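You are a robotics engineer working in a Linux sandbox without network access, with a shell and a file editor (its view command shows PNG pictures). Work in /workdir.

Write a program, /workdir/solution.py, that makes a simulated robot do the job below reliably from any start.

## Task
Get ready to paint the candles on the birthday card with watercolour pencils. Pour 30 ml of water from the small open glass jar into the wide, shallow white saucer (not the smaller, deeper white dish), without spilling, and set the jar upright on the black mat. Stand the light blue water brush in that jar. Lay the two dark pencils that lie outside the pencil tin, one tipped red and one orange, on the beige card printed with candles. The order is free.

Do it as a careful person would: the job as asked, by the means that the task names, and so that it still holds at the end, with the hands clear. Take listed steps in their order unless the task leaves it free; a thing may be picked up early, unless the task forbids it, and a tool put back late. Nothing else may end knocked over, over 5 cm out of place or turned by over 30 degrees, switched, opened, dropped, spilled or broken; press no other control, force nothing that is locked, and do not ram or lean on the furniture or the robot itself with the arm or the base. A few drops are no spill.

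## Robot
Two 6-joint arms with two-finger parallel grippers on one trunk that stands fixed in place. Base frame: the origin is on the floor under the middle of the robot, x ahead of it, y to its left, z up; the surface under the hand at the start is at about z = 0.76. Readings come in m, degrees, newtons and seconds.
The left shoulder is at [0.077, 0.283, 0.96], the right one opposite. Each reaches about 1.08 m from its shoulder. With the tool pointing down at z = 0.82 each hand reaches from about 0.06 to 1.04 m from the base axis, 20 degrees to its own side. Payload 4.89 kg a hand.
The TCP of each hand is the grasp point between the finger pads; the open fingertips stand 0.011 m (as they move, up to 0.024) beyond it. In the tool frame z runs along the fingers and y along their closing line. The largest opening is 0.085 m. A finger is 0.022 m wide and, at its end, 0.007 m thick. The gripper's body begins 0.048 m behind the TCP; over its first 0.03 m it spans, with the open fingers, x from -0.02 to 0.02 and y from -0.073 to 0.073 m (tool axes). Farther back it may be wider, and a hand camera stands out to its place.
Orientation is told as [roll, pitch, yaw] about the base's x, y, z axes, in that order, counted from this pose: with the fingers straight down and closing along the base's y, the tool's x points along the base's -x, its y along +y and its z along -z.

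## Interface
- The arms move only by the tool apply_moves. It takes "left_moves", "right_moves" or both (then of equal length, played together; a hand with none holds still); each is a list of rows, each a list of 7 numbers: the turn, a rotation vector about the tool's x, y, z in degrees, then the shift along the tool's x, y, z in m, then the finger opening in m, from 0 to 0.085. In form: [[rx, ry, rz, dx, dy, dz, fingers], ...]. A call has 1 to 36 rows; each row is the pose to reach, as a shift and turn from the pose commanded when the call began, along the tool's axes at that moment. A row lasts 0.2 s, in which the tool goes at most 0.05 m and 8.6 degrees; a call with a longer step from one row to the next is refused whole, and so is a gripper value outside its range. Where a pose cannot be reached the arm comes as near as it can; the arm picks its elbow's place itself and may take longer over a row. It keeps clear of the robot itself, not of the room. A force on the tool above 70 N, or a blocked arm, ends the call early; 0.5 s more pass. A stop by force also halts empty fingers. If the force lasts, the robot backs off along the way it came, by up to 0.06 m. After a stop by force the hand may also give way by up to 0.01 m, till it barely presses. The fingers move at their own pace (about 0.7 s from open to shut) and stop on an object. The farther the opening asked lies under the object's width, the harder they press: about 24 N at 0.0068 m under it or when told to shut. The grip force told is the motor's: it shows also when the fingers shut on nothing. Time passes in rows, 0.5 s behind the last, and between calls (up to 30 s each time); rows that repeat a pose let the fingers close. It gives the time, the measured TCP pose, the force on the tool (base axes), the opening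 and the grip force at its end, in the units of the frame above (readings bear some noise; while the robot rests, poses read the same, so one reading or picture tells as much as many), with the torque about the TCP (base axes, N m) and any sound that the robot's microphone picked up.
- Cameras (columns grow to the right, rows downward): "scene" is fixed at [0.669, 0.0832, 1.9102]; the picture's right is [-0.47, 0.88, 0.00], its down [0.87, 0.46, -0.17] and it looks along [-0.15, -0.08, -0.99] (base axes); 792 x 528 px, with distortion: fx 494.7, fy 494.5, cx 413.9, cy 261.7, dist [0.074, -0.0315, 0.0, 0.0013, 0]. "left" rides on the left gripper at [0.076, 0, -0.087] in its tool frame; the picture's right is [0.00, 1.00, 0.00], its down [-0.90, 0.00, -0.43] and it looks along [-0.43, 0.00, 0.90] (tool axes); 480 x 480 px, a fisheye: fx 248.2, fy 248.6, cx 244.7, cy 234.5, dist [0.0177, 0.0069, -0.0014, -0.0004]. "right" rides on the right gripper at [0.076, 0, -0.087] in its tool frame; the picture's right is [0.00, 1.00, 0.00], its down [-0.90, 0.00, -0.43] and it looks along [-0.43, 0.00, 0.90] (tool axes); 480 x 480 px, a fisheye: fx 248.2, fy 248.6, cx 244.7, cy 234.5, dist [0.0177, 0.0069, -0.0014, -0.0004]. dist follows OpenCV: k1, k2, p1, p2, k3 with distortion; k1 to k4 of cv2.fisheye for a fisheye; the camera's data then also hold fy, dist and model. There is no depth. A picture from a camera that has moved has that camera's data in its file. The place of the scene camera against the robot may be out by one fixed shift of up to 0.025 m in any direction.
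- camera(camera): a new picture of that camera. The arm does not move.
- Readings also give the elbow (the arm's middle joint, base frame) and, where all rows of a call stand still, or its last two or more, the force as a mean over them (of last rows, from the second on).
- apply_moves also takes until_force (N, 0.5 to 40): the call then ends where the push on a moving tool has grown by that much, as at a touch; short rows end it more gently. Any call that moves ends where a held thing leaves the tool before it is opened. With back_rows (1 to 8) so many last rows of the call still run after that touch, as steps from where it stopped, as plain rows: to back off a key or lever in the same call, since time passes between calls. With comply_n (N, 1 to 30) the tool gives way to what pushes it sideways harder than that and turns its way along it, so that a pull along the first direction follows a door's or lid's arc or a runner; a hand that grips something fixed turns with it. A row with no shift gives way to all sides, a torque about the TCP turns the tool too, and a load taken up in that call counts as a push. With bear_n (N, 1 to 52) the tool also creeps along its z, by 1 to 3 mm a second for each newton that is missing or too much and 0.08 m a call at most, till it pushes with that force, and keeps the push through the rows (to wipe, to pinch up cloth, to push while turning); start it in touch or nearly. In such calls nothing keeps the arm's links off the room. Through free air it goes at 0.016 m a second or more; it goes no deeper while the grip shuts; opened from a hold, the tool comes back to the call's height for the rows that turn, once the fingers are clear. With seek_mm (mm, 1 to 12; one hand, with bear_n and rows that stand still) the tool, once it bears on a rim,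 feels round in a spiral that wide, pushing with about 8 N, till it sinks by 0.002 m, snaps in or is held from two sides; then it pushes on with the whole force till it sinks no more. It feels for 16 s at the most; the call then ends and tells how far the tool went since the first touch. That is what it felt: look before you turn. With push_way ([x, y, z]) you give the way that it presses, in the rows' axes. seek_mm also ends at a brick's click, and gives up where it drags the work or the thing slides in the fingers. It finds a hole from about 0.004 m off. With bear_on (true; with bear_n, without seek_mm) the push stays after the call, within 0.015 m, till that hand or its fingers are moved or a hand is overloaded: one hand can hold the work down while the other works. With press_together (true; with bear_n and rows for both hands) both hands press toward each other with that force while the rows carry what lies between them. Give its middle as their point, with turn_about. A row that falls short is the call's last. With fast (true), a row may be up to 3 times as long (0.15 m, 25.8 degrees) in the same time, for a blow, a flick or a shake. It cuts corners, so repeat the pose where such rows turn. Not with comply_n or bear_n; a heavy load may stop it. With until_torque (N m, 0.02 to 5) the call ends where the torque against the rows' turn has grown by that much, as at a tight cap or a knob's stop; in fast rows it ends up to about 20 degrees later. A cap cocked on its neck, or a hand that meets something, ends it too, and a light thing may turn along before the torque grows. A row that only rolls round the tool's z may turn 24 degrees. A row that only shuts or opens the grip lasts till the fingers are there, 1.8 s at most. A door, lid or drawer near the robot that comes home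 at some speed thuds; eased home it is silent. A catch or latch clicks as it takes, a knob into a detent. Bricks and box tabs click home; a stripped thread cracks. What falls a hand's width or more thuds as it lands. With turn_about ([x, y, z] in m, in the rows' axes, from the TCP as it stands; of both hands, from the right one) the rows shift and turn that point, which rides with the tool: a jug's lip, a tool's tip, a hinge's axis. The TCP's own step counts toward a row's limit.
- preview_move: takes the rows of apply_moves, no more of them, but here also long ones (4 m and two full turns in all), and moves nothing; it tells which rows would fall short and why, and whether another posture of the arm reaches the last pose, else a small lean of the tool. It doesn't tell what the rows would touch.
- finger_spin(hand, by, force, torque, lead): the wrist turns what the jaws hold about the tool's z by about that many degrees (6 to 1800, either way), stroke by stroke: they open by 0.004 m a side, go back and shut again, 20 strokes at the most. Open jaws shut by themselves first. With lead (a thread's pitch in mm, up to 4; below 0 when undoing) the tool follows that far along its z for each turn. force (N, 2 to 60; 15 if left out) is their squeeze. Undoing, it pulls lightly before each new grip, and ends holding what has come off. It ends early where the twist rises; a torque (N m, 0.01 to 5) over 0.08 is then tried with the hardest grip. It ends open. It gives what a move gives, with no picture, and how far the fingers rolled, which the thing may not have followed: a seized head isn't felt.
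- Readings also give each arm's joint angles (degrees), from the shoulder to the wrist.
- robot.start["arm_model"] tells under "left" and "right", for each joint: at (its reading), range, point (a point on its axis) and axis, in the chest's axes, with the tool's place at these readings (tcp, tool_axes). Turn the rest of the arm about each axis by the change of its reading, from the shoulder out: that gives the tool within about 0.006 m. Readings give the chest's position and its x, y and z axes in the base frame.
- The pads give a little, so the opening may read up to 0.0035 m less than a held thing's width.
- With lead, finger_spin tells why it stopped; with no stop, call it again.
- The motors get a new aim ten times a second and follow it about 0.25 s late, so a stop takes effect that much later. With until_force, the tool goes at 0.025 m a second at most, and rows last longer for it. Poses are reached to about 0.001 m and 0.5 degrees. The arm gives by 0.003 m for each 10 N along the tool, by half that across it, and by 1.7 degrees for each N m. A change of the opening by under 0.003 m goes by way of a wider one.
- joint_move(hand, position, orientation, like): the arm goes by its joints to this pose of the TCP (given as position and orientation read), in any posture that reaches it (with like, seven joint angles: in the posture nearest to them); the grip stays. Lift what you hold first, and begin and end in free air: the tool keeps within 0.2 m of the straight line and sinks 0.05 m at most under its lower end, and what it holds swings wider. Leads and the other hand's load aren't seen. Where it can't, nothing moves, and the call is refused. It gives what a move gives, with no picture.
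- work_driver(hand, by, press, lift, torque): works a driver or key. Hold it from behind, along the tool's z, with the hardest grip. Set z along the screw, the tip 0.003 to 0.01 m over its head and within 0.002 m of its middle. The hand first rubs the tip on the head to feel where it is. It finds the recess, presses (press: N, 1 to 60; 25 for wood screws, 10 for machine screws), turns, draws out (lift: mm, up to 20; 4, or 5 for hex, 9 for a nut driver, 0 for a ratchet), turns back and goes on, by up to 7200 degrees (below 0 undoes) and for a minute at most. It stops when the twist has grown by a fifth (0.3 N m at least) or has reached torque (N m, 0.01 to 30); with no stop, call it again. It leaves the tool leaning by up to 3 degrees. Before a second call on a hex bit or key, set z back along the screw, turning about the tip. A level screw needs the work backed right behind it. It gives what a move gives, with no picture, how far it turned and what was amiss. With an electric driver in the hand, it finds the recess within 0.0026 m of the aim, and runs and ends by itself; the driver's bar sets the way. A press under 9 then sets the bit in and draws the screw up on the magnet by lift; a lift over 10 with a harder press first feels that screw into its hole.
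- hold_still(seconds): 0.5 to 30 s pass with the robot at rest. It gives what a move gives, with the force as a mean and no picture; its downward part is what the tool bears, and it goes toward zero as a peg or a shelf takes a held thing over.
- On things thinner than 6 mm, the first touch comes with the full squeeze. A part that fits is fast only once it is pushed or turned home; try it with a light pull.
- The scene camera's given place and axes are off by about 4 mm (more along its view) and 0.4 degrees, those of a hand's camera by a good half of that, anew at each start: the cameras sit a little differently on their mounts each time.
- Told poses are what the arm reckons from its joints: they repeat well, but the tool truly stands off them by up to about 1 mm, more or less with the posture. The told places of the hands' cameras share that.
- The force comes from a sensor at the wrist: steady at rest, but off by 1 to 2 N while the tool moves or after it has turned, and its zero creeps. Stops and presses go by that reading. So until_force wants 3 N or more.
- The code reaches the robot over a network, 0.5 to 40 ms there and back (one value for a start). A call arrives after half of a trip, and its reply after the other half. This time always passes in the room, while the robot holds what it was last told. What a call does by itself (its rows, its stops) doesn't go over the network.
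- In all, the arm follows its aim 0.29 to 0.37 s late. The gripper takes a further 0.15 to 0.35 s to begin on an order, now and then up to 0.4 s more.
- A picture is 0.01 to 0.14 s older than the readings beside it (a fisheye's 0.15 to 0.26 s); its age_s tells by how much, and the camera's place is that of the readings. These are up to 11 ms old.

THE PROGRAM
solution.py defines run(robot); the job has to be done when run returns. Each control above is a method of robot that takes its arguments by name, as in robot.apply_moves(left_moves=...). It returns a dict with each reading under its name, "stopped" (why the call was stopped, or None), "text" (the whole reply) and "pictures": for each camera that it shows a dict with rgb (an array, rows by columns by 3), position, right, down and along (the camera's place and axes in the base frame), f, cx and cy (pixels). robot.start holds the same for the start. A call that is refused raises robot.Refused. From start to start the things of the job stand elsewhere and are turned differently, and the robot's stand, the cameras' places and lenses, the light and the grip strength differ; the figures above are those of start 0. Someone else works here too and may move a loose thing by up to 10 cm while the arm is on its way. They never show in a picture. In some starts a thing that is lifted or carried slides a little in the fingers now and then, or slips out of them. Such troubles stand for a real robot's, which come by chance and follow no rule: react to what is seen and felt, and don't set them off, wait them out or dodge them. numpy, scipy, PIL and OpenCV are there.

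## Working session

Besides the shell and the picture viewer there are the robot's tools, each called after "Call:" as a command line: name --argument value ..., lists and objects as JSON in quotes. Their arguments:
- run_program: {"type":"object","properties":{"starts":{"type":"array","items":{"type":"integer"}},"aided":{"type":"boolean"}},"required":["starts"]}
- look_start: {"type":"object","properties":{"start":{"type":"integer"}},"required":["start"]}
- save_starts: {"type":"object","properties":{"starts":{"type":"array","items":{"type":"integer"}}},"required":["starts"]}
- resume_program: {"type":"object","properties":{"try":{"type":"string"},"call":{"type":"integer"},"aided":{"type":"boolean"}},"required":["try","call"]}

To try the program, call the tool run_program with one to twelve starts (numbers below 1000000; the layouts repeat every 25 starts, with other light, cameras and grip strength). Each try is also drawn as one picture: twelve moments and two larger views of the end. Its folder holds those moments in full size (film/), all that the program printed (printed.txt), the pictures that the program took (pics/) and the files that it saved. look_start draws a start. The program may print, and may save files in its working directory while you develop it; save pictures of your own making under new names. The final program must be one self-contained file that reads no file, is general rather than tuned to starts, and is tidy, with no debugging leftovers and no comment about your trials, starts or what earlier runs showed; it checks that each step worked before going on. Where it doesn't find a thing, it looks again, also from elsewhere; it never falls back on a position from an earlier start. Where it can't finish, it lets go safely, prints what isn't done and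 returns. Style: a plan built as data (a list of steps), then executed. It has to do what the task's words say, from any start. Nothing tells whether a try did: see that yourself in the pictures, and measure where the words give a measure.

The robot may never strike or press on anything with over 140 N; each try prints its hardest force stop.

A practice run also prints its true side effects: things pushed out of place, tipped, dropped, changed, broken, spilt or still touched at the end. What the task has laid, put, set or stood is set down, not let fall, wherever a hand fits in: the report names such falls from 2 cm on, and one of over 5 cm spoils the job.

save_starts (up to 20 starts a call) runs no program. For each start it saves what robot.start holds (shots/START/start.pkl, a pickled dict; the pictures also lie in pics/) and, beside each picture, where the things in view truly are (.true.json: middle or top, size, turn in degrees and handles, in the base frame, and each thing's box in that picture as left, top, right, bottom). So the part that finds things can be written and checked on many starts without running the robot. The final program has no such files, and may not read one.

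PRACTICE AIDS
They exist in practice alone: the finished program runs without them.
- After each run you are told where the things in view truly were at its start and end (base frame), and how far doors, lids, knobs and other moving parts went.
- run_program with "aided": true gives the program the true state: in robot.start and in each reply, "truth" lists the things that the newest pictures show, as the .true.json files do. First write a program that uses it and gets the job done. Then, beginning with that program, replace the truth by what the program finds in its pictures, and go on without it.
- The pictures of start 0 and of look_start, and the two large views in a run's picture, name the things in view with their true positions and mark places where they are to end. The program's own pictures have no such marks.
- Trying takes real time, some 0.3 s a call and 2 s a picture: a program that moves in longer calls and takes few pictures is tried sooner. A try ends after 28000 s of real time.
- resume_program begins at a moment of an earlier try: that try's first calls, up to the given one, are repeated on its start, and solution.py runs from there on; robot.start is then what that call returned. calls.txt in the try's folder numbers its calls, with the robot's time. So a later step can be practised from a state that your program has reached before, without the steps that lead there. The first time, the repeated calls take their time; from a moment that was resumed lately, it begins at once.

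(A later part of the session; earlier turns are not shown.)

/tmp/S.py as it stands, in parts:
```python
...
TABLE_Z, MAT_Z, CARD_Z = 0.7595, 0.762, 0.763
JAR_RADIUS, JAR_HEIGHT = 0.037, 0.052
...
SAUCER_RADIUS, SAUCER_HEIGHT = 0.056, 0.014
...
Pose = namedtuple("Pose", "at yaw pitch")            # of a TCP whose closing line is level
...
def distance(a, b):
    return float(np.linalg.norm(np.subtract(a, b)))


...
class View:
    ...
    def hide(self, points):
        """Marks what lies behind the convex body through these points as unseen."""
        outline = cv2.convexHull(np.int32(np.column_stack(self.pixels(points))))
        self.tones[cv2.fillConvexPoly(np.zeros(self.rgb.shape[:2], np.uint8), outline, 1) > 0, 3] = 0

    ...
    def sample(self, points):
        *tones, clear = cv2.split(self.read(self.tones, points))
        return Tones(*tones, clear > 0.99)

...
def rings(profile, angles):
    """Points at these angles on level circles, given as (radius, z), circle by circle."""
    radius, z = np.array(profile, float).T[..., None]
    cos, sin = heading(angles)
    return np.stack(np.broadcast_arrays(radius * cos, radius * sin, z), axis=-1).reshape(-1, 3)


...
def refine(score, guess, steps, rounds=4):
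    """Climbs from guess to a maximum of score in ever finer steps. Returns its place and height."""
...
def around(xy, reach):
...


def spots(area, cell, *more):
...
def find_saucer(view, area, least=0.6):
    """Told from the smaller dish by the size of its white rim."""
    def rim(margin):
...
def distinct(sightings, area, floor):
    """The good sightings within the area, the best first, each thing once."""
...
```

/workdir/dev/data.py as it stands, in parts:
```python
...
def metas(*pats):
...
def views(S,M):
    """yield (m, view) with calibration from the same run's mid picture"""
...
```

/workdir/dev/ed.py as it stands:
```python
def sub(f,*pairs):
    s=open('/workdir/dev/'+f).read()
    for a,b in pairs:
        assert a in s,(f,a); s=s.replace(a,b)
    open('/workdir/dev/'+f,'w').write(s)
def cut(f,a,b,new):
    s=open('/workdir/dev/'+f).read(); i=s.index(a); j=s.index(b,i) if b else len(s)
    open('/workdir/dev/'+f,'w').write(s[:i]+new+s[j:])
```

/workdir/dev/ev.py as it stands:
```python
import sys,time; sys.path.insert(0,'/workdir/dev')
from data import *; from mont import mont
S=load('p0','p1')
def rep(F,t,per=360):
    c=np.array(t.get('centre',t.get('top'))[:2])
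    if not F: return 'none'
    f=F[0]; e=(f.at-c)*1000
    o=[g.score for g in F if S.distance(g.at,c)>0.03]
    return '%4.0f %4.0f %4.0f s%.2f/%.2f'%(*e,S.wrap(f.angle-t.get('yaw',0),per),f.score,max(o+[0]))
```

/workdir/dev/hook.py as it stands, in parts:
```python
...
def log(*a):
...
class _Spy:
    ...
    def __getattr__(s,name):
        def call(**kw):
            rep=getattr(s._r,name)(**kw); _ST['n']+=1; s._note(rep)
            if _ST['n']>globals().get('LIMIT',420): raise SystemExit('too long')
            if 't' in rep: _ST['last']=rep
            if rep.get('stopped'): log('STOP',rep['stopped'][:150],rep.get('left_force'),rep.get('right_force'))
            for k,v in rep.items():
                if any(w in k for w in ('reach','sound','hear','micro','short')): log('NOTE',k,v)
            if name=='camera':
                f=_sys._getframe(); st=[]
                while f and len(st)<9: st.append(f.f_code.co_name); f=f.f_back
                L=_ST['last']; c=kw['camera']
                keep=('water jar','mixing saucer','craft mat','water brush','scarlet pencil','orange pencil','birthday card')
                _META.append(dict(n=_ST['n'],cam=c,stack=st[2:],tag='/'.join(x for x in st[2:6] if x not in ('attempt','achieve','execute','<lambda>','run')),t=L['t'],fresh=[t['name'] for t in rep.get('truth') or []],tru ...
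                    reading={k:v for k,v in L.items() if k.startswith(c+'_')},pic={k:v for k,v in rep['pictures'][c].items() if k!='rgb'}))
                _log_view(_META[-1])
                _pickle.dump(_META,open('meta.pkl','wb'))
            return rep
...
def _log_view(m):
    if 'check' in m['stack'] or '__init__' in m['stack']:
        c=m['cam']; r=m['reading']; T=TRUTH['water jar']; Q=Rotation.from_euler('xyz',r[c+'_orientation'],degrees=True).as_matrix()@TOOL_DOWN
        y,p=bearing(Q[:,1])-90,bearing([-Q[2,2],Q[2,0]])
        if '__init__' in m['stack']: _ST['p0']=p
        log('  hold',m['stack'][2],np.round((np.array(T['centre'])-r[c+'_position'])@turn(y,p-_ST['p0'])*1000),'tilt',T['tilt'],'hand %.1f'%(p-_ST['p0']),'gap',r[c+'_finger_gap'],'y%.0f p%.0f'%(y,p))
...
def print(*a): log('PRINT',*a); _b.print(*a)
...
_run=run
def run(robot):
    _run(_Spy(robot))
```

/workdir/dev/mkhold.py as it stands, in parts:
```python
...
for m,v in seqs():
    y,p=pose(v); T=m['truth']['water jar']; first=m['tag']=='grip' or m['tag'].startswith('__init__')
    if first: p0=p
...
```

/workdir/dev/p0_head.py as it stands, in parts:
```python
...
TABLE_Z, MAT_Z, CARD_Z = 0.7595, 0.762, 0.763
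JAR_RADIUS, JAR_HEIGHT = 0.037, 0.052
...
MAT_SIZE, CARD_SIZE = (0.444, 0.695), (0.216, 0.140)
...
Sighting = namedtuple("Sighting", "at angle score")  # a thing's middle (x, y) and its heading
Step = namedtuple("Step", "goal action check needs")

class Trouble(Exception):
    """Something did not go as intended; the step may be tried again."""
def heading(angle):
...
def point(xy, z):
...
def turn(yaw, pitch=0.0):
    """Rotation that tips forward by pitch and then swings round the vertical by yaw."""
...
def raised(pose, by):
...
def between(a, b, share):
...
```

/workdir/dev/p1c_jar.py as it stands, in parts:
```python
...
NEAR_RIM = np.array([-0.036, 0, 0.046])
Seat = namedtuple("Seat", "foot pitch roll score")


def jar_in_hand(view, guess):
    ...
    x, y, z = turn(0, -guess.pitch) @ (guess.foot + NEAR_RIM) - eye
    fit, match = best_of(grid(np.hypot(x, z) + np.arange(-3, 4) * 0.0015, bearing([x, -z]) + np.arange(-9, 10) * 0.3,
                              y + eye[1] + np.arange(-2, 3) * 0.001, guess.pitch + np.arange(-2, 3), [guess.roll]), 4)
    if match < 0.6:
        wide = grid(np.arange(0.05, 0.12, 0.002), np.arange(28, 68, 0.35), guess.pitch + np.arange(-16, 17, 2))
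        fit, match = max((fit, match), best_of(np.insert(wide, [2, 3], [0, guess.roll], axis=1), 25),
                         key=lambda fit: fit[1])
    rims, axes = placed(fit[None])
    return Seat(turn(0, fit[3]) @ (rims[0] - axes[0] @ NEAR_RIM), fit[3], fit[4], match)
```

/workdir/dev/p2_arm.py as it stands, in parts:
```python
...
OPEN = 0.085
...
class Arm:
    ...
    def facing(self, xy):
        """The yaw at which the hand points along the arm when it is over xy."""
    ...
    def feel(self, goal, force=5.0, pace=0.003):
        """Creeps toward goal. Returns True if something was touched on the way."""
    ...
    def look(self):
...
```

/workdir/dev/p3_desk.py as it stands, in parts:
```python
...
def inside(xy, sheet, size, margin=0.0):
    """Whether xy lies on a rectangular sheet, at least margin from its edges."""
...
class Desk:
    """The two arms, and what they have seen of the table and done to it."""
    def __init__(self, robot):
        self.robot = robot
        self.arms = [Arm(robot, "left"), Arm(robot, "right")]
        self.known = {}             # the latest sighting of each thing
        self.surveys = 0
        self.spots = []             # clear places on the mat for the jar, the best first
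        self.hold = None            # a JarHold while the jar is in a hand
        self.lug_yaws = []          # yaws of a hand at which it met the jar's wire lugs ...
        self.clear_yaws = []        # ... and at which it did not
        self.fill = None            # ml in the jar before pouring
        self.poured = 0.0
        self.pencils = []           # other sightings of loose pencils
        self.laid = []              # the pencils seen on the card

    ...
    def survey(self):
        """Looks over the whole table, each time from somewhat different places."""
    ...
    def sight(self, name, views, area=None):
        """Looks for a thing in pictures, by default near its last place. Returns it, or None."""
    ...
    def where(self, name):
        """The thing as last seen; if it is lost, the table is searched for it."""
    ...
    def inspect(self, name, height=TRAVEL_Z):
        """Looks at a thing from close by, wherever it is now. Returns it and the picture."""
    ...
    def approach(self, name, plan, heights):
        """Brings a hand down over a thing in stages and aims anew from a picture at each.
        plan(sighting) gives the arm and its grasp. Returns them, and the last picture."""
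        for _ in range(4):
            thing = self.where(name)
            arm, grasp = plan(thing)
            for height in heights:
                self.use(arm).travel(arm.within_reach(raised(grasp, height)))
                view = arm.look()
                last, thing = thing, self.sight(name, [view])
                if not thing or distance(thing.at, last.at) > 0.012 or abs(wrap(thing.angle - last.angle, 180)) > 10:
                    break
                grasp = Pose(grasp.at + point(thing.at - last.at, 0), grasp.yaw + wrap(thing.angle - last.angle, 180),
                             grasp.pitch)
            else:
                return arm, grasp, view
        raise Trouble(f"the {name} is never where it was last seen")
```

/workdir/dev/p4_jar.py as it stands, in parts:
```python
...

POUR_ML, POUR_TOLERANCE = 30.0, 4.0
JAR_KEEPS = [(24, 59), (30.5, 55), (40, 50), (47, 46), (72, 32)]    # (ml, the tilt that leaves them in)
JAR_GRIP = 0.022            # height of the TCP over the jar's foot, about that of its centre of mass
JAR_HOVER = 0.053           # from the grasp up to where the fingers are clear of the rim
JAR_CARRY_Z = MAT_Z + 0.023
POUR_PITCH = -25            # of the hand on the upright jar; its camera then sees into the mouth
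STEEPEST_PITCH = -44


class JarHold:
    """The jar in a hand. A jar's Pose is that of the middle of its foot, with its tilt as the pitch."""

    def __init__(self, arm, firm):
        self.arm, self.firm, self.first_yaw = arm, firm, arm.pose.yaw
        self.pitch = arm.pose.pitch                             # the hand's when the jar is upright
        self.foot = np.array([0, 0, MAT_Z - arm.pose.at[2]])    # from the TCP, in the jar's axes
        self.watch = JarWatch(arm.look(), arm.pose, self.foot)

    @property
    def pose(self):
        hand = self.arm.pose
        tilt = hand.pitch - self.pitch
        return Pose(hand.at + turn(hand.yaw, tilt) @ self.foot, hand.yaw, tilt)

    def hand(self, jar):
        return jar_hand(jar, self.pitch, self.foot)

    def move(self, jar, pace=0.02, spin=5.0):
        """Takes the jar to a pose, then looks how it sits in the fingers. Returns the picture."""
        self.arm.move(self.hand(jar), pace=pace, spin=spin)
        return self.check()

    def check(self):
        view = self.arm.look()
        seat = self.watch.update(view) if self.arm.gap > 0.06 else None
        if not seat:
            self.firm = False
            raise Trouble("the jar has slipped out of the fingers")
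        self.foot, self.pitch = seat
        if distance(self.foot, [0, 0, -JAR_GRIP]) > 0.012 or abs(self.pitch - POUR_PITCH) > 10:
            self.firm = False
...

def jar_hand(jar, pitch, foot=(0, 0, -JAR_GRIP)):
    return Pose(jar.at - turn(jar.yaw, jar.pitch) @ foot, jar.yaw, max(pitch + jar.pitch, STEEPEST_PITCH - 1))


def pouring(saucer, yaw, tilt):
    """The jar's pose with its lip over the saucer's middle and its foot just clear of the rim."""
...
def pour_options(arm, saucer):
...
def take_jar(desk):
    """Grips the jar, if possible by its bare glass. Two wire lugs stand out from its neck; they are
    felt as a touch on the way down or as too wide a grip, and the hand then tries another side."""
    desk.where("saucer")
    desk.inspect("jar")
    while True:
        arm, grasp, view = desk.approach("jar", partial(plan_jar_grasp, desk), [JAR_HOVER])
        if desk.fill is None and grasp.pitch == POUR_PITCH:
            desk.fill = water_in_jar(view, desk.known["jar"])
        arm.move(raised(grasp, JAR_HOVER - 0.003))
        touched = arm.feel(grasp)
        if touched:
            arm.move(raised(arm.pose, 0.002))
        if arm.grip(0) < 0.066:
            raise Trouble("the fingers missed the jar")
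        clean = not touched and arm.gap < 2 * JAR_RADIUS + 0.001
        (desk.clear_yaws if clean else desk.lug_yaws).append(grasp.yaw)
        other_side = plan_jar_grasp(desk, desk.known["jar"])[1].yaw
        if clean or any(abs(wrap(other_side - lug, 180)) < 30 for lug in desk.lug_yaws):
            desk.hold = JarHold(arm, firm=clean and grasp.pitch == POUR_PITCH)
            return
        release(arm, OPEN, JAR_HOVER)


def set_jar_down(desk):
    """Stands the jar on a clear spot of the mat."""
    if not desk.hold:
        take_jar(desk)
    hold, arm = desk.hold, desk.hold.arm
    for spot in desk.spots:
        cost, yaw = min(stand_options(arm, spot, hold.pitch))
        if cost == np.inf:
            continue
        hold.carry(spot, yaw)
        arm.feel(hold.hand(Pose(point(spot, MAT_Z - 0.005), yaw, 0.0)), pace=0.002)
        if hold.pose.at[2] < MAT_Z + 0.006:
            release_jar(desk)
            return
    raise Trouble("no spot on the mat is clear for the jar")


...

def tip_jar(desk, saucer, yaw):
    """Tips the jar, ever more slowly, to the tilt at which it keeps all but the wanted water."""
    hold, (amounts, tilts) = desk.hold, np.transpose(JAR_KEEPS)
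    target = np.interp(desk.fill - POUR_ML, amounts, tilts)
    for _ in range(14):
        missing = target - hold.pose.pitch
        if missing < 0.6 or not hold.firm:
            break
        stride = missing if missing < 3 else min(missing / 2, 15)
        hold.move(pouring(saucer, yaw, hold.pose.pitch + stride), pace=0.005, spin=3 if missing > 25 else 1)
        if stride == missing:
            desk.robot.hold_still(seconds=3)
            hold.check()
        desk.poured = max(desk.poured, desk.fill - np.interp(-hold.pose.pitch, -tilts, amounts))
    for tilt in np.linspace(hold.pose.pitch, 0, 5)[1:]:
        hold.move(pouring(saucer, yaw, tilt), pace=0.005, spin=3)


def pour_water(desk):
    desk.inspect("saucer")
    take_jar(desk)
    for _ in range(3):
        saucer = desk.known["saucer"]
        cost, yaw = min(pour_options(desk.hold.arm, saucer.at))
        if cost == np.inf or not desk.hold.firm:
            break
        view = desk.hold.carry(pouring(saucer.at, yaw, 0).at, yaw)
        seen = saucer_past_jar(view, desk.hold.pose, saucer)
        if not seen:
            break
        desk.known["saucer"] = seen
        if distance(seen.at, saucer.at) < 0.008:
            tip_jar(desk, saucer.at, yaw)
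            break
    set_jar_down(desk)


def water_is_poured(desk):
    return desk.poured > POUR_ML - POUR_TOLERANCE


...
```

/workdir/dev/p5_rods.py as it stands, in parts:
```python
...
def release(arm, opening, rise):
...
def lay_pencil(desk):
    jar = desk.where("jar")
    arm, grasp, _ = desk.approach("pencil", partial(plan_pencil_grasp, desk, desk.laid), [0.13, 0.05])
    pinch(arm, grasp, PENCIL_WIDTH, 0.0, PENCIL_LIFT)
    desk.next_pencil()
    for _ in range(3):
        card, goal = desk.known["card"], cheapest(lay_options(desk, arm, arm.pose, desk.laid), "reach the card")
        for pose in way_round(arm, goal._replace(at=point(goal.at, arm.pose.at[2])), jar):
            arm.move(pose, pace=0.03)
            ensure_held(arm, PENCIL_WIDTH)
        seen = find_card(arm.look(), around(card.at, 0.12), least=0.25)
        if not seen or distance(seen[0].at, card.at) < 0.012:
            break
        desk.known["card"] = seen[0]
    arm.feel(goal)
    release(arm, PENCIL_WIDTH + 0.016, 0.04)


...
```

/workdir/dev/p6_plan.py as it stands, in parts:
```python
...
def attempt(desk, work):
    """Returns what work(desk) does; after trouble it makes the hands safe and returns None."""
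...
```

```bash
cd /workdir; cat >> dev/p1c_jar.py <<'E'
def saucer_past_jar(view, jar, area):
    """Finds the saucer by what the held, upright jar leaves in sight of its rim."""
    view.hide(rings([(0.031, 0), (0.038, 0.008), (0.039, JAR_HEIGHT + 0.002)], np.arange(0, 360, 10)) + jar.at)
    return find_saucer(view, area, least=0.25)


def pool_radius(view, saucer):
    """The radius of the bluish pool in the saucer; 0 if there is none."""
    circle = rings([(1, 0)], np.arange(0, 360, 3))

    def score(pools):
        middles = np.column_stack([pools[:, :2], np.full(len(pools), TABLE_Z + 0.0115)])[:, None]
        water, china = (view.sample(middles + circle * (pools[:, 2, None, None] + side)) for side in (-0.001, 0.001))
        return np.tanh((china.warmth + china.redness - water.warmth - water.redness) / 0.15).mean(-1)

    pools = spots(around(saucer.at, 0.003), 0.001, np.arange(0.02, 0.048, 0.001))
    pool, match = refine(score, pools[np.argmax(score(pools))], [0.0005] * 3)
    return pool[2] if match > 0.25 else 0.0


E
cat > dev/t.py <<'E'
from ev import *
M=[m for m in metas('012*') if m['tag']=='dish']
for m,v in views(S,M):
    s=S.find_saucer(v,S.around(m['truth']['mixing saucer']['centre'],0.02))[0]; print(m['id'],'%.1f %.2f'%(m['most'],1000*S.pool_radius(v,s)),end=' | ')
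print()
A=list(metas('010*','011*')); M=[m for m in metas('012*') if m['tag']=='saucer']
for i,m in enumerate(A[:-1]):
    if 'carry/pour' in m['tag'] and 'tip_jar' in A[i+1]['tag']: M+=A[i-3:i+1]
for m,v in views(S,M):
    j=np.array(m['truth']['water jar']['centre'])-[0,0,0.026]; T=m['truth']['mixing saucer']
    print(m['id'],'d%.0f'%(1000*S.distance(j[:2],T['centre'][:2])),rep(S.saucer_past_jar(v,S.Pose(j,0,0),S.around(j,0.14)),T,1).replace('  ',' '),end=' | ')
E
time python dev/t.py
```

```text
012s28:262 35.9 0.00 | 012s28:299 43.0 39.31 | 012s28:336 47.0 41.25 | 012s28:373 50.0 41.81 | 012s28:410 54.0 44.25 | 012s36:264 38.0 0.00 | 012s36:301 43.0 39.81 | 012s36:338 47.0 41.56 | 012s36:375 50.0 42.75 | 012s36:412 54.0 44.81 | 012s37:257 36.2 0.00 | 012s37:294 43.0 38.94 | 012s37:331 43.2 39.75 | 012s37:368 50.0 41.88 | 012s37:405 54.0 44.69 | 012s38:255 38.0 0.00 | 012s38:292 43.0 38.69 | 012s38:329 47.0 41.00 | 012s38:366 50.0 41.75 | 012s38:403 54.0 43.88 | 
012s28:72 d38  -6  0  0 s0.81/0.00 | 012s28:104 d36  -3  0  0 s1.00/0.00 | 012s28:136 d36  -3  1  0 s1.00/0.00 | 012s28:168 d36  -4  0  0 s1.00/0.00 | 012s28:242 d36  -3  0  0 s1.00/0.00 | 012s28:279 d37  -4  0  0 s1.00/0.00 | 012s28:316 d37  -3  0  0 s1.00/0.00 | 012s28:353 d36  -4  0  0 s1.00/0.00 | 012s28:390 d37  -4  -1  0 s1.00/0.00 | 012s36:74 d36  -5  -0  0 s1.00/0.00 | 012s36:106 d37  -5  -1  0 s1.00/0.00 | 012s36:138 d37  -2  -1  0 s1.00/0.00 | 012s36:170 d36  -4  -1  0 s1.00/0.00 | 012s36:244 d36  -5  -1  0 s0.94/0.00 | 012s36:281 d37 none | 012s36:318 d36  -4  -2  0 s1.00/0.00 | 012s36:355 d36  -3  -1  0 s1.00/0.00 | 012s36:392 d36  -3  -0  0 s1.00/0.00 | 012s37:67 d37  -3  1  0 s1.00/0.00 | 012s37:99 d36  -5  -0  0 s1.00/0.00 | 012s37:131 d39  -5  1  0 s1.00/0.72 | 012s37:163 d36  -5  1  0 s1.00/0.00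 | 012s37:237 d36  -3  -0  0 s1.00/0.00 | 012s37:274 d38  -2  1  0 s1.00/0.00 | 012s37:311 d37  -6  0  0 s1.00/0.00 | 012s37:348 d36  -3  1  0 s1.00/0.00 | 012s37:385 d41  42 144  0 s0.74/0.74 | 012s38:65 d38  -5  -1  0 s1.00/0.00 | 012s38:97 d36  -4  -1  0 s1.00/0.00 | 012s38:129 d39  -4  -1  0 s1.00/0.00 | 012s38:161 d35  -4  -1  0 s1.00/0.00 | 012s38:235 d37 none | 012s38:272 d37  -4  -1  0 s1.00/0.00 | 012s38:309 d37  -4  0  0 s1.00/0.00 | 012s38:346 d37  -6  0  0 s0.86/0.00 | 012s38:383 d37  -4  -1  0 s1.00/0.00 | 010s9:36 d93  -1  0  0 s0.90/0.00 | 010s9:38 d51  -2  -0  0 s1.00/0.00 | 010s9:40 d12  -1  0  0 s1.00/0.00 | 010s9:42 d39  -4  -1  0 s1.00/0.00 | 011s1:42 d89  -3  0  0 s0.88/0.00 | 011s1:44 d49  -3  0  0 s1.00/0.00 | 011s1:46 d11  -2  0  0 s1.00/0.00 | 011s1:48 d36  -4  -0  0 s1.00/0.00 | 011s10:30 d88  -1  -0  0 s0.86/0.00 | 011s10:32 d50  -2  -1  0 s1.00/0.00 | 011s10:34 d21  -2  -1  0 s1.00/0.00 | 011s10:36 d37  -4  -1  0 s1.00/0.00 | 011s16:38 d103  -0  0  0 s0.83/0.00 | 011s16:40 d62  -2  -2  0 s1.00/0.00 | 011s16:42 d28  -1  -2  0 s1.00/0.00 | 011s16:44 d36  -2  1  0 s1.00/0.00 | 011s17:46 d131   0  1  0 s0.79/0.00 | 011s17:48 d91  -2  0  0 s0.88/0.00 | 011s17:50 d53  -3  1  0 s1.00/0.00 | 011s17:52 d35  -3  2  0 s1.00/0.00 | 011s2:47 d99  -0  1  0 s0.93/0.00 | 011s2:49 d57  -2  0  0 s1.00/0.00 | 011s2:51 d19  -0  1  0 s1.00/0.00 | 011s2:53 d35  -4  1  0 s1.00/0.00 | 011s4:38 d101  -1  -0  0 s0.93/0.00 | 011s4:40 d57  -2  0  0 s1.00/0.00 | 011s4:42 d15  -1  -1  0 s1.00/0.00 | 011s4:44 d36  -5  -1  0 s1.00/0.00 | 
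real	0m23.829s
user	0m15.900s
sys	0m1.101s
```

```bash
cd /workdir; python - <<'E'
import sys; sys.path.insert(0,'dev')
from ed import *
cut('p1c_jar.py','def saucer_past_jar',None,'''def saucer_past_jar(view, jar, area):
    """Finds the saucer by what the held, upright jar leaves in sight of its rim."""
    view.hide(rings([(0.031, 0), (0.038, 0.008), (0.039, JAR_HEIGHT + 0.002)], np.arange(0, 360, 10)) + jar.at)
    return distinct(find_saucer(view, area, least=0.3), area, floor=0.78)


def pool_radius(view, saucer):
    """The radius of the bluish pool as a share of that of the saucer's bowl; 0 if there is none."""
    circle = rings([(1, 0)], np.arange(0, 360, 3))

    def edge(z, radii, tone):
        def score(fits):
            middles = np.column_stack([fits[:, :2], np.full(len(fits), TABLE_Z + z)])[:, None]
            inner, outer = (tone(view.sample(middles + circle * (fits[:, 2, None, None] + side)))
                            for side in (-0.001, 0.001))
            return np.tanh((outer - inner) / 0.15).mean(-1)

        fits = spots(around(saucer.at, 0.003), 0.001, np.arange(*radii, 0.001))
        return refine(score, fits[np.argmax(score(fits))], [0.0005] * 3)

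    pool, match = edge(0.0115, (0.02, 0.048), lambda tones: tones.warmth + tones.redness)
    rim, m2 = edge(SAUCER_HEIGHT, (0.052, 0.061), lambda tones: (tones.warmth - tones.light) / 3)
    return (pool[2] / rim[2] if match > 0.25 else 0.0),rim[2],m2


''')
E
cat > dev/t.py <<'E'
from ev import *
M=[m for m in metas('012*') if m['tag']=='dish']
for m,v in views(S,M):
    s=S.find_saucer(v,S.around(m['truth']['mixing saucer']['centre'],0.02))[0]; a,b,c=S.pool_radius(v,s); print(m['id'],'%.1f %.2f %.2f %.2f'%(m['most'],57*a,1000*b,c),end=' | ')
E
python dev/t.py
```

```text
012s28:262 35.9 0.00 56.75 0.74 | 012s28:299 43.0 39.49 56.75 0.75 | 012s28:336 47.0 41.43 56.75 0.74 | 012s28:373 50.0 42.00 56.75 0.76 | 012s28:410 54.0 44.44 56.75 0.74 | 012s36:264 38.0 0.00 56.56 0.80 | 012s36:301 43.0 39.99 56.75 0.80 | 012s36:338 47.0 41.88 56.56 0.80 | 012s36:375 50.0 42.94 56.75 0.80 | 012s36:412 54.0 45.11 56.62 0.81 | 012s37:257 36.2 0.00 56.88 0.73 | 012s37:294 43.0 38.98 56.94 0.73 | 012s37:331 43.2 39.75 57.00 0.73 | 012s37:368 50.0 42.01 56.81 0.74 | 012s37:405 54.0 44.64 57.06 0.74 | 012s38:255 38.0 0.00 56.56 0.72 | 012s38:292 43.0 38.90 56.69 0.72 | 012s38:329 47.0 41.32 56.56 0.72 | 012s38:366 50.0 42.03 56.62 0.72 | 012s38:403 54.0 44.12 56.69 0.72 | 
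```

```bash
cd /workdir; python - <<'E'
import sys; sys.path.insert(0,'dev')
from ed import *
cut('p1c_jar.py','def pool_radius',None,'''def pool_radius(view, saucer):
    """The radius of the bluish pool in the saucer; 0 if there is none."""
    circle = rings([(1, 0)], np.arange(0, 360, 3))

    def score(pools):
        middles = np.column_stack([pools[:, :2], np.full(len(pools), TABLE_Z + 0.0115)])[:, None]
        water, china = (view.sample(middles + circle * (pools[:, 2, None, None] + side)) for side in (-0.001, 0.001))
        return np.tanh((china.warmth + china.redness - water.warmth - water.redness) / 0.15).mean(-1)

    pools = spots(around(saucer.at, 0.003), 0.001, np.arange(0.03, 0.05, 0.001))
    pool, match = refine(score, pools[np.argmax(score(pools))], [0.0005] * 3)
    return pool[2] if match > 0.25 else 0.0


''')
cut('p4_jar.py','POUR_ML, POUR_TOL','def jar_hand','''POUR_ML, POUR_TOLERANCE = 30.0, 4.0
JAR_ML = 70.0               # what the jar is taken to hold until the saucer tells otherwise
JAR_KEEPS = [(24, 59), (30.5, 55), (40, 50), (47, 46), (72, 32)]    # (ml, the tilt that leaves them in)
SAUCER_HOLDS = [(0.033, 0), (0.0392, 18), (0.0422, 30), (0.0445, 37), (0.047, 46)]   # (pool's radius, ml)
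JAR_GRIP = 0.022            # height of the TCP over the jar's foot, about that of its centre of mass
JAR_HOVER = 0.053           # from the grasp up to where the fingers are clear of the rim
JAR_CARRY_Z = MAT_Z + 0.023
POUR_PITCH = -25            # of the hand on the upright jar; its camera then sees into the mouth
STEEPEST_PITCH = -44


class JarHold:
    """The jar in a hand. A jar's Pose is that of the middle of its foot, with its tilt as the pitch."""

    def __init__(self, arm, firm):
        self.arm, self.first_yaw = arm, arm.pose.yaw
        self.firm = firm            # whether the jar sits well enough to pour with
        self.seat = Seat(np.array([0, 0, MAT_Z - arm.pose.at[2]]), arm.pose.pitch, 0.0)
        self.in_sight = arm.pose.pitch > POUR_PITCH - 6

    @property
    def pose(self):
        hand = self.arm.pose
        tilt = hand.pitch - self.seat.pitch
        return Pose(hand.at + turn(hand.yaw, tilt) @ self.seat.foot, hand.yaw, tilt)

    def hand(self, jar):
        return jar_hand(jar, self.seat.pitch, self.seat.foot)

    def move(self, jar, pace=0.02, spin=5.0):
        """Takes the jar to a pose, then looks how it sits in the fingers. Returns the picture."""
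        self.arm.move(self.hand(jar), pace=pace, spin=spin)
        return self.check()

    def check(self):
        if self.arm.gap < 0.06:
            raise Trouble("the jar has slipped out of the fingers")
        view = self.arm.look()
        seat, match = jar_in_hand(view, self.seat)
        slid, swung = distance(seat.foot, self.seat.foot), abs(seat.pitch - self.seat.pitch)
        if match > 0.45 and (slid > 0.003 or swung > 1.0):
            self.seat = seat
        if match < 0.45 or distance(seat.foot, [0, 0, -JAR_GRIP]) > 0.012 or not -7 < seat.pitch - POUR_PITCH < 10:
            self.firm = False
        return view

    def carry(self, xy, yaw):
        """Carries the jar upright and low, in short legs. Returns the last picture."""
        goal = Pose(point(xy, JAR_CARRY_Z), yaw, 0.0)
        for _ in range(50):
            jar = self.pose
            if jar.at[2] < JAR_CARRY_Z - 0.004 or abs(jar.pitch) > 4:
                self.move(Pose(point(jar.at, JAR_CARRY_Z), jar.yaw, 0.0), pace=0.008, spin=3)
                continue
            legs = np.ceil(max(distance(jar.at, goal.at) / 0.045, abs(jar.yaw - yaw) / 25, 1))
            view = self.move(between(jar, goal, 1 / legs)._replace(pitch=0.0))
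            if distance(self.pose.at, goal.at) < 0.005:
                return view
        raise Trouble("the jar does not stay put in the fingers")


''')
sub('p4_jar.py',('        self.in_sight = arm.pose.pitch > POUR_PITCH - 6\n',''),('hold.pitch','hold.seat.pitch'))
sub('p1c_jar.py',('Seat = namedtuple("Seat", "foot pitch roll score")\n',''),('fit[3], fit[4], match)','fit[3], fit[4]), match'))
sub('p0_head.py',('Step = named','''# How the jar sits in a hand: the way from the TCP to its foot while it is upright, the hand's pitch
# at which it is upright, and how far it leans toward one finger.
Seat = namedtuple("Seat", "foot pitch roll")
Step = named'''))
cut('p4_jar.py','    desk.where("saucer")\n    desk.inspect','        arm.move(raised(grasp, JAR_HOVER - 0.003))','''    desk.where("saucer")
    for _ in range(4):
        arm, grasp = desk.approach("jar", partial(plan_jar_grasp, desk), [0.15, 0.09])
''')
sub('p4_jar.py',('        release(arm, OPEN, JAR_HOVER)\n\n\ndef set_jar','        release(arm, OPEN, JAR_HOVER)\n    raise Trouble("the fingers meet the jar\'s lugs from every side")\n\n\ndef set_jar'),('JAR_RADIUS + 0.001','JAR_RADIUS + 0.002'),
 ('''        arm.feel(hold.hand(Pose(point(spot, MAT_Z - 0.005), yaw, 0.0)), pace=0.002)
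        if hold.pose.at[2] < MAT_Z + 0.006:''','''        arm.feel(arm.pose._replace(at=point(arm.pose.at, MAT_Z + JAR_GRIP - 0.005)), pace=0.002)
        if hold.pose.at[2] < MAT_Z + 0.006 or not hold.firm:'''))
sub('p3_desk.py',('return arm, grasp, view','return arm, grasp'),(' Returns them, and the last picture.',' Returns them.'),('                view = arm.look()\n                last, thing = thing, self.sight(name, [view])','                last, thing = thing, self.sight(name, [arm.look()])'),
 ('''        self.fill = None            # ml in the jar before pouring
        self.poured = 0.0
''','''        self.kept = None            # ml left in the jar by the farthest tilt so far
        self.poured = 0.0           # ml seen in the saucer
'''))
sub('p5_rods.py',('arm, grasp, _ =','arm, grasp ='))
cut('p4_jar.py','def tip_jar',None,'''def tip_jar(desk, saucer, yaw):
    """Tips the jar, ever more slowly, to the tilt at which it keeps all but the missing water."""
    hold, (amounts, tilts) = desk.hold, np.transpose(JAR_KEEPS)
    water = desk.kept + desk.poured if desk.poured else JAR_ML
    target = np.interp(water - POUR_ML, amounts, tilts)
    for _ in range(14):
        missing = target - hold.pose.pitch
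        if missing < 0.6 or not hold.firm:
            break
        stride = missing if missing < 6 else min(missing / 2, 15)
        hold.move(pouring(saucer, yaw, hold.pose.pitch + stride), pace=0.005, spin=3 if missing > 25 else 1)
        if stride == missing and hold.pose.pitch < target + 1:
            desk.robot.hold_still(seconds=3)
            hold.check()
        desk.kept = min(desk.kept, np.interp(-hold.pose.pitch, -tilts, amounts))
    for tilt in np.linspace(hold.pose.pitch, 0, 5)[1:]:
        hold.move(pouring(saucer, yaw, tilt), pace=0.005, spin=3)


def pour_water(desk):
    take_jar(desk)
    hold = desk.hold
    for _ in range(3):
        saucer = desk.known["saucer"]
        cost, yaw = min(pour_options(hold.arm, saucer.at))
        if cost == np.inf or not hold.firm:
            break
        view = hold.carry(saucer.at - 0.01 * heading(yaw), yaw)
        seen = saucer_past_jar(view, hold.pose, around(saucer.at, 0.12))
        if not seen:
            break
        desk.known["saucer"] = seen[0]
        if distance(seen[0].at, saucer.at) < 0.009:
            tip_jar(desk, saucer.at, yaw)
            break
    set_jar_down(desk)


def water_is_poured(desk):
    saucer, view = desk.inspect("saucer")
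    desk.poured = np.interp(pool_radius(view, saucer), *np.transpose(SAUCER_HOLDS))
    return desk.poured > POUR_ML - POUR_TOLERANCE


def jar_is_on_mat(desk):
    jar, _ = desk.inspect("jar")
    return (inside(jar.at, desk.where("mat"), MAT_SIZE, JAR_RADIUS)
            and not inside(jar.at, desk.where("card"), CARD_SIZE, -JAR_RADIUS))


''')
sub('p3_desk.py',('self.kept = None            #','self.kept = JAR_ML          #'))
sub('hook.py',("def run(robot):\n    _run","""_jih=jar_in_hand
def jar_in_hand(view,guess):
    s,m=_jih(view,guess)
    if m<0.55 or distance(s.foot,guess.foot)>0.003 or abs(s.pitch-guess.pitch)>1: log('    seat',np.round(s.foot*1000+[0,0,26]),'p%.1f r%.1f m%.2f'%(s.pitch,s.roll,m))
    return s,m
_pr=pool_radius
def pool_radius(v,s):
    r=_pr(v,s)
    if r: log('pool %.2f'%(r*1000))
    return r
_spj=saucer_past_jar
def saucer_past_jar(v,j,a):
    r=_spj(v,j,a); log('sight past', 'NONE' if not r else 's%.2f err %.0f'%(r[0].score,1000*distance(r[0].at,TRUTH['mixing saucer']['centre'][:2]))); return r
def run(robot):\n    _run"""),
("""    if 'check' in m['stack'] or '__init__' in m['stack']:""","""    if 'take_jar' in m['stack']: _ST['p0']=None
    if 'check' in m['stack']:"""),("if '__init__' in m['stack']: _ST['p0']=p","if _ST['p0'] is None: _ST['p0']=p"))
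E
cat > dev/e8.py <<'E'


def run(robot):
    global POUR_ML
    desk=Desk(robot); desk.survey(); j=TRUTH['water jar']['centre']
    POUR_ML={987:30,1017:30,957:30,931:22,976:36,972:26}.get(round(j[0]*1000),30); print('aim',POUR_ML)
    for _ in range(4):
        attempt(desk,water_is_poured)
        if desk.kept<JAR_ML-POUR_ML+3: break
        attempt(desk,pour_water)
    print('kept %.1f poured %.1f'%(desk.kept,desk.poured))
    take_jar(desk); h=desk.hold; p=h.pose; yaw=h.arm.facing(p.at); h.carry(p.at[:2],yaw); xy=p.at[:2]+0.03*heading(yaw)
    for t in (20,40,60,80): h.arm.move(h.hand(raised(pouring(xy,yaw,t),0.03)),pace=0.005,spin=3)
    h.arm.move(raised(h.arm.pose,0.06)); h.arm.move(h.arm.pose._replace(pitch=85),spin=3); robot.hold_still(seconds=6)
E
dev/mk.sh e8.py hook.py
```

```text
1337 ../solution.py
```

```bash
cd /workdir; grep -n "spill\|dump\|110\|120" dev/e4.py dev/e5.py | cut -c1-260
```

```text
dev/e4.py:25:    b.go(h,P,ori(0,pg+30)); b.go(h,P,ori(0,pg+115),w=3); robot.hold_still(seconds=4); T('dumped')
```

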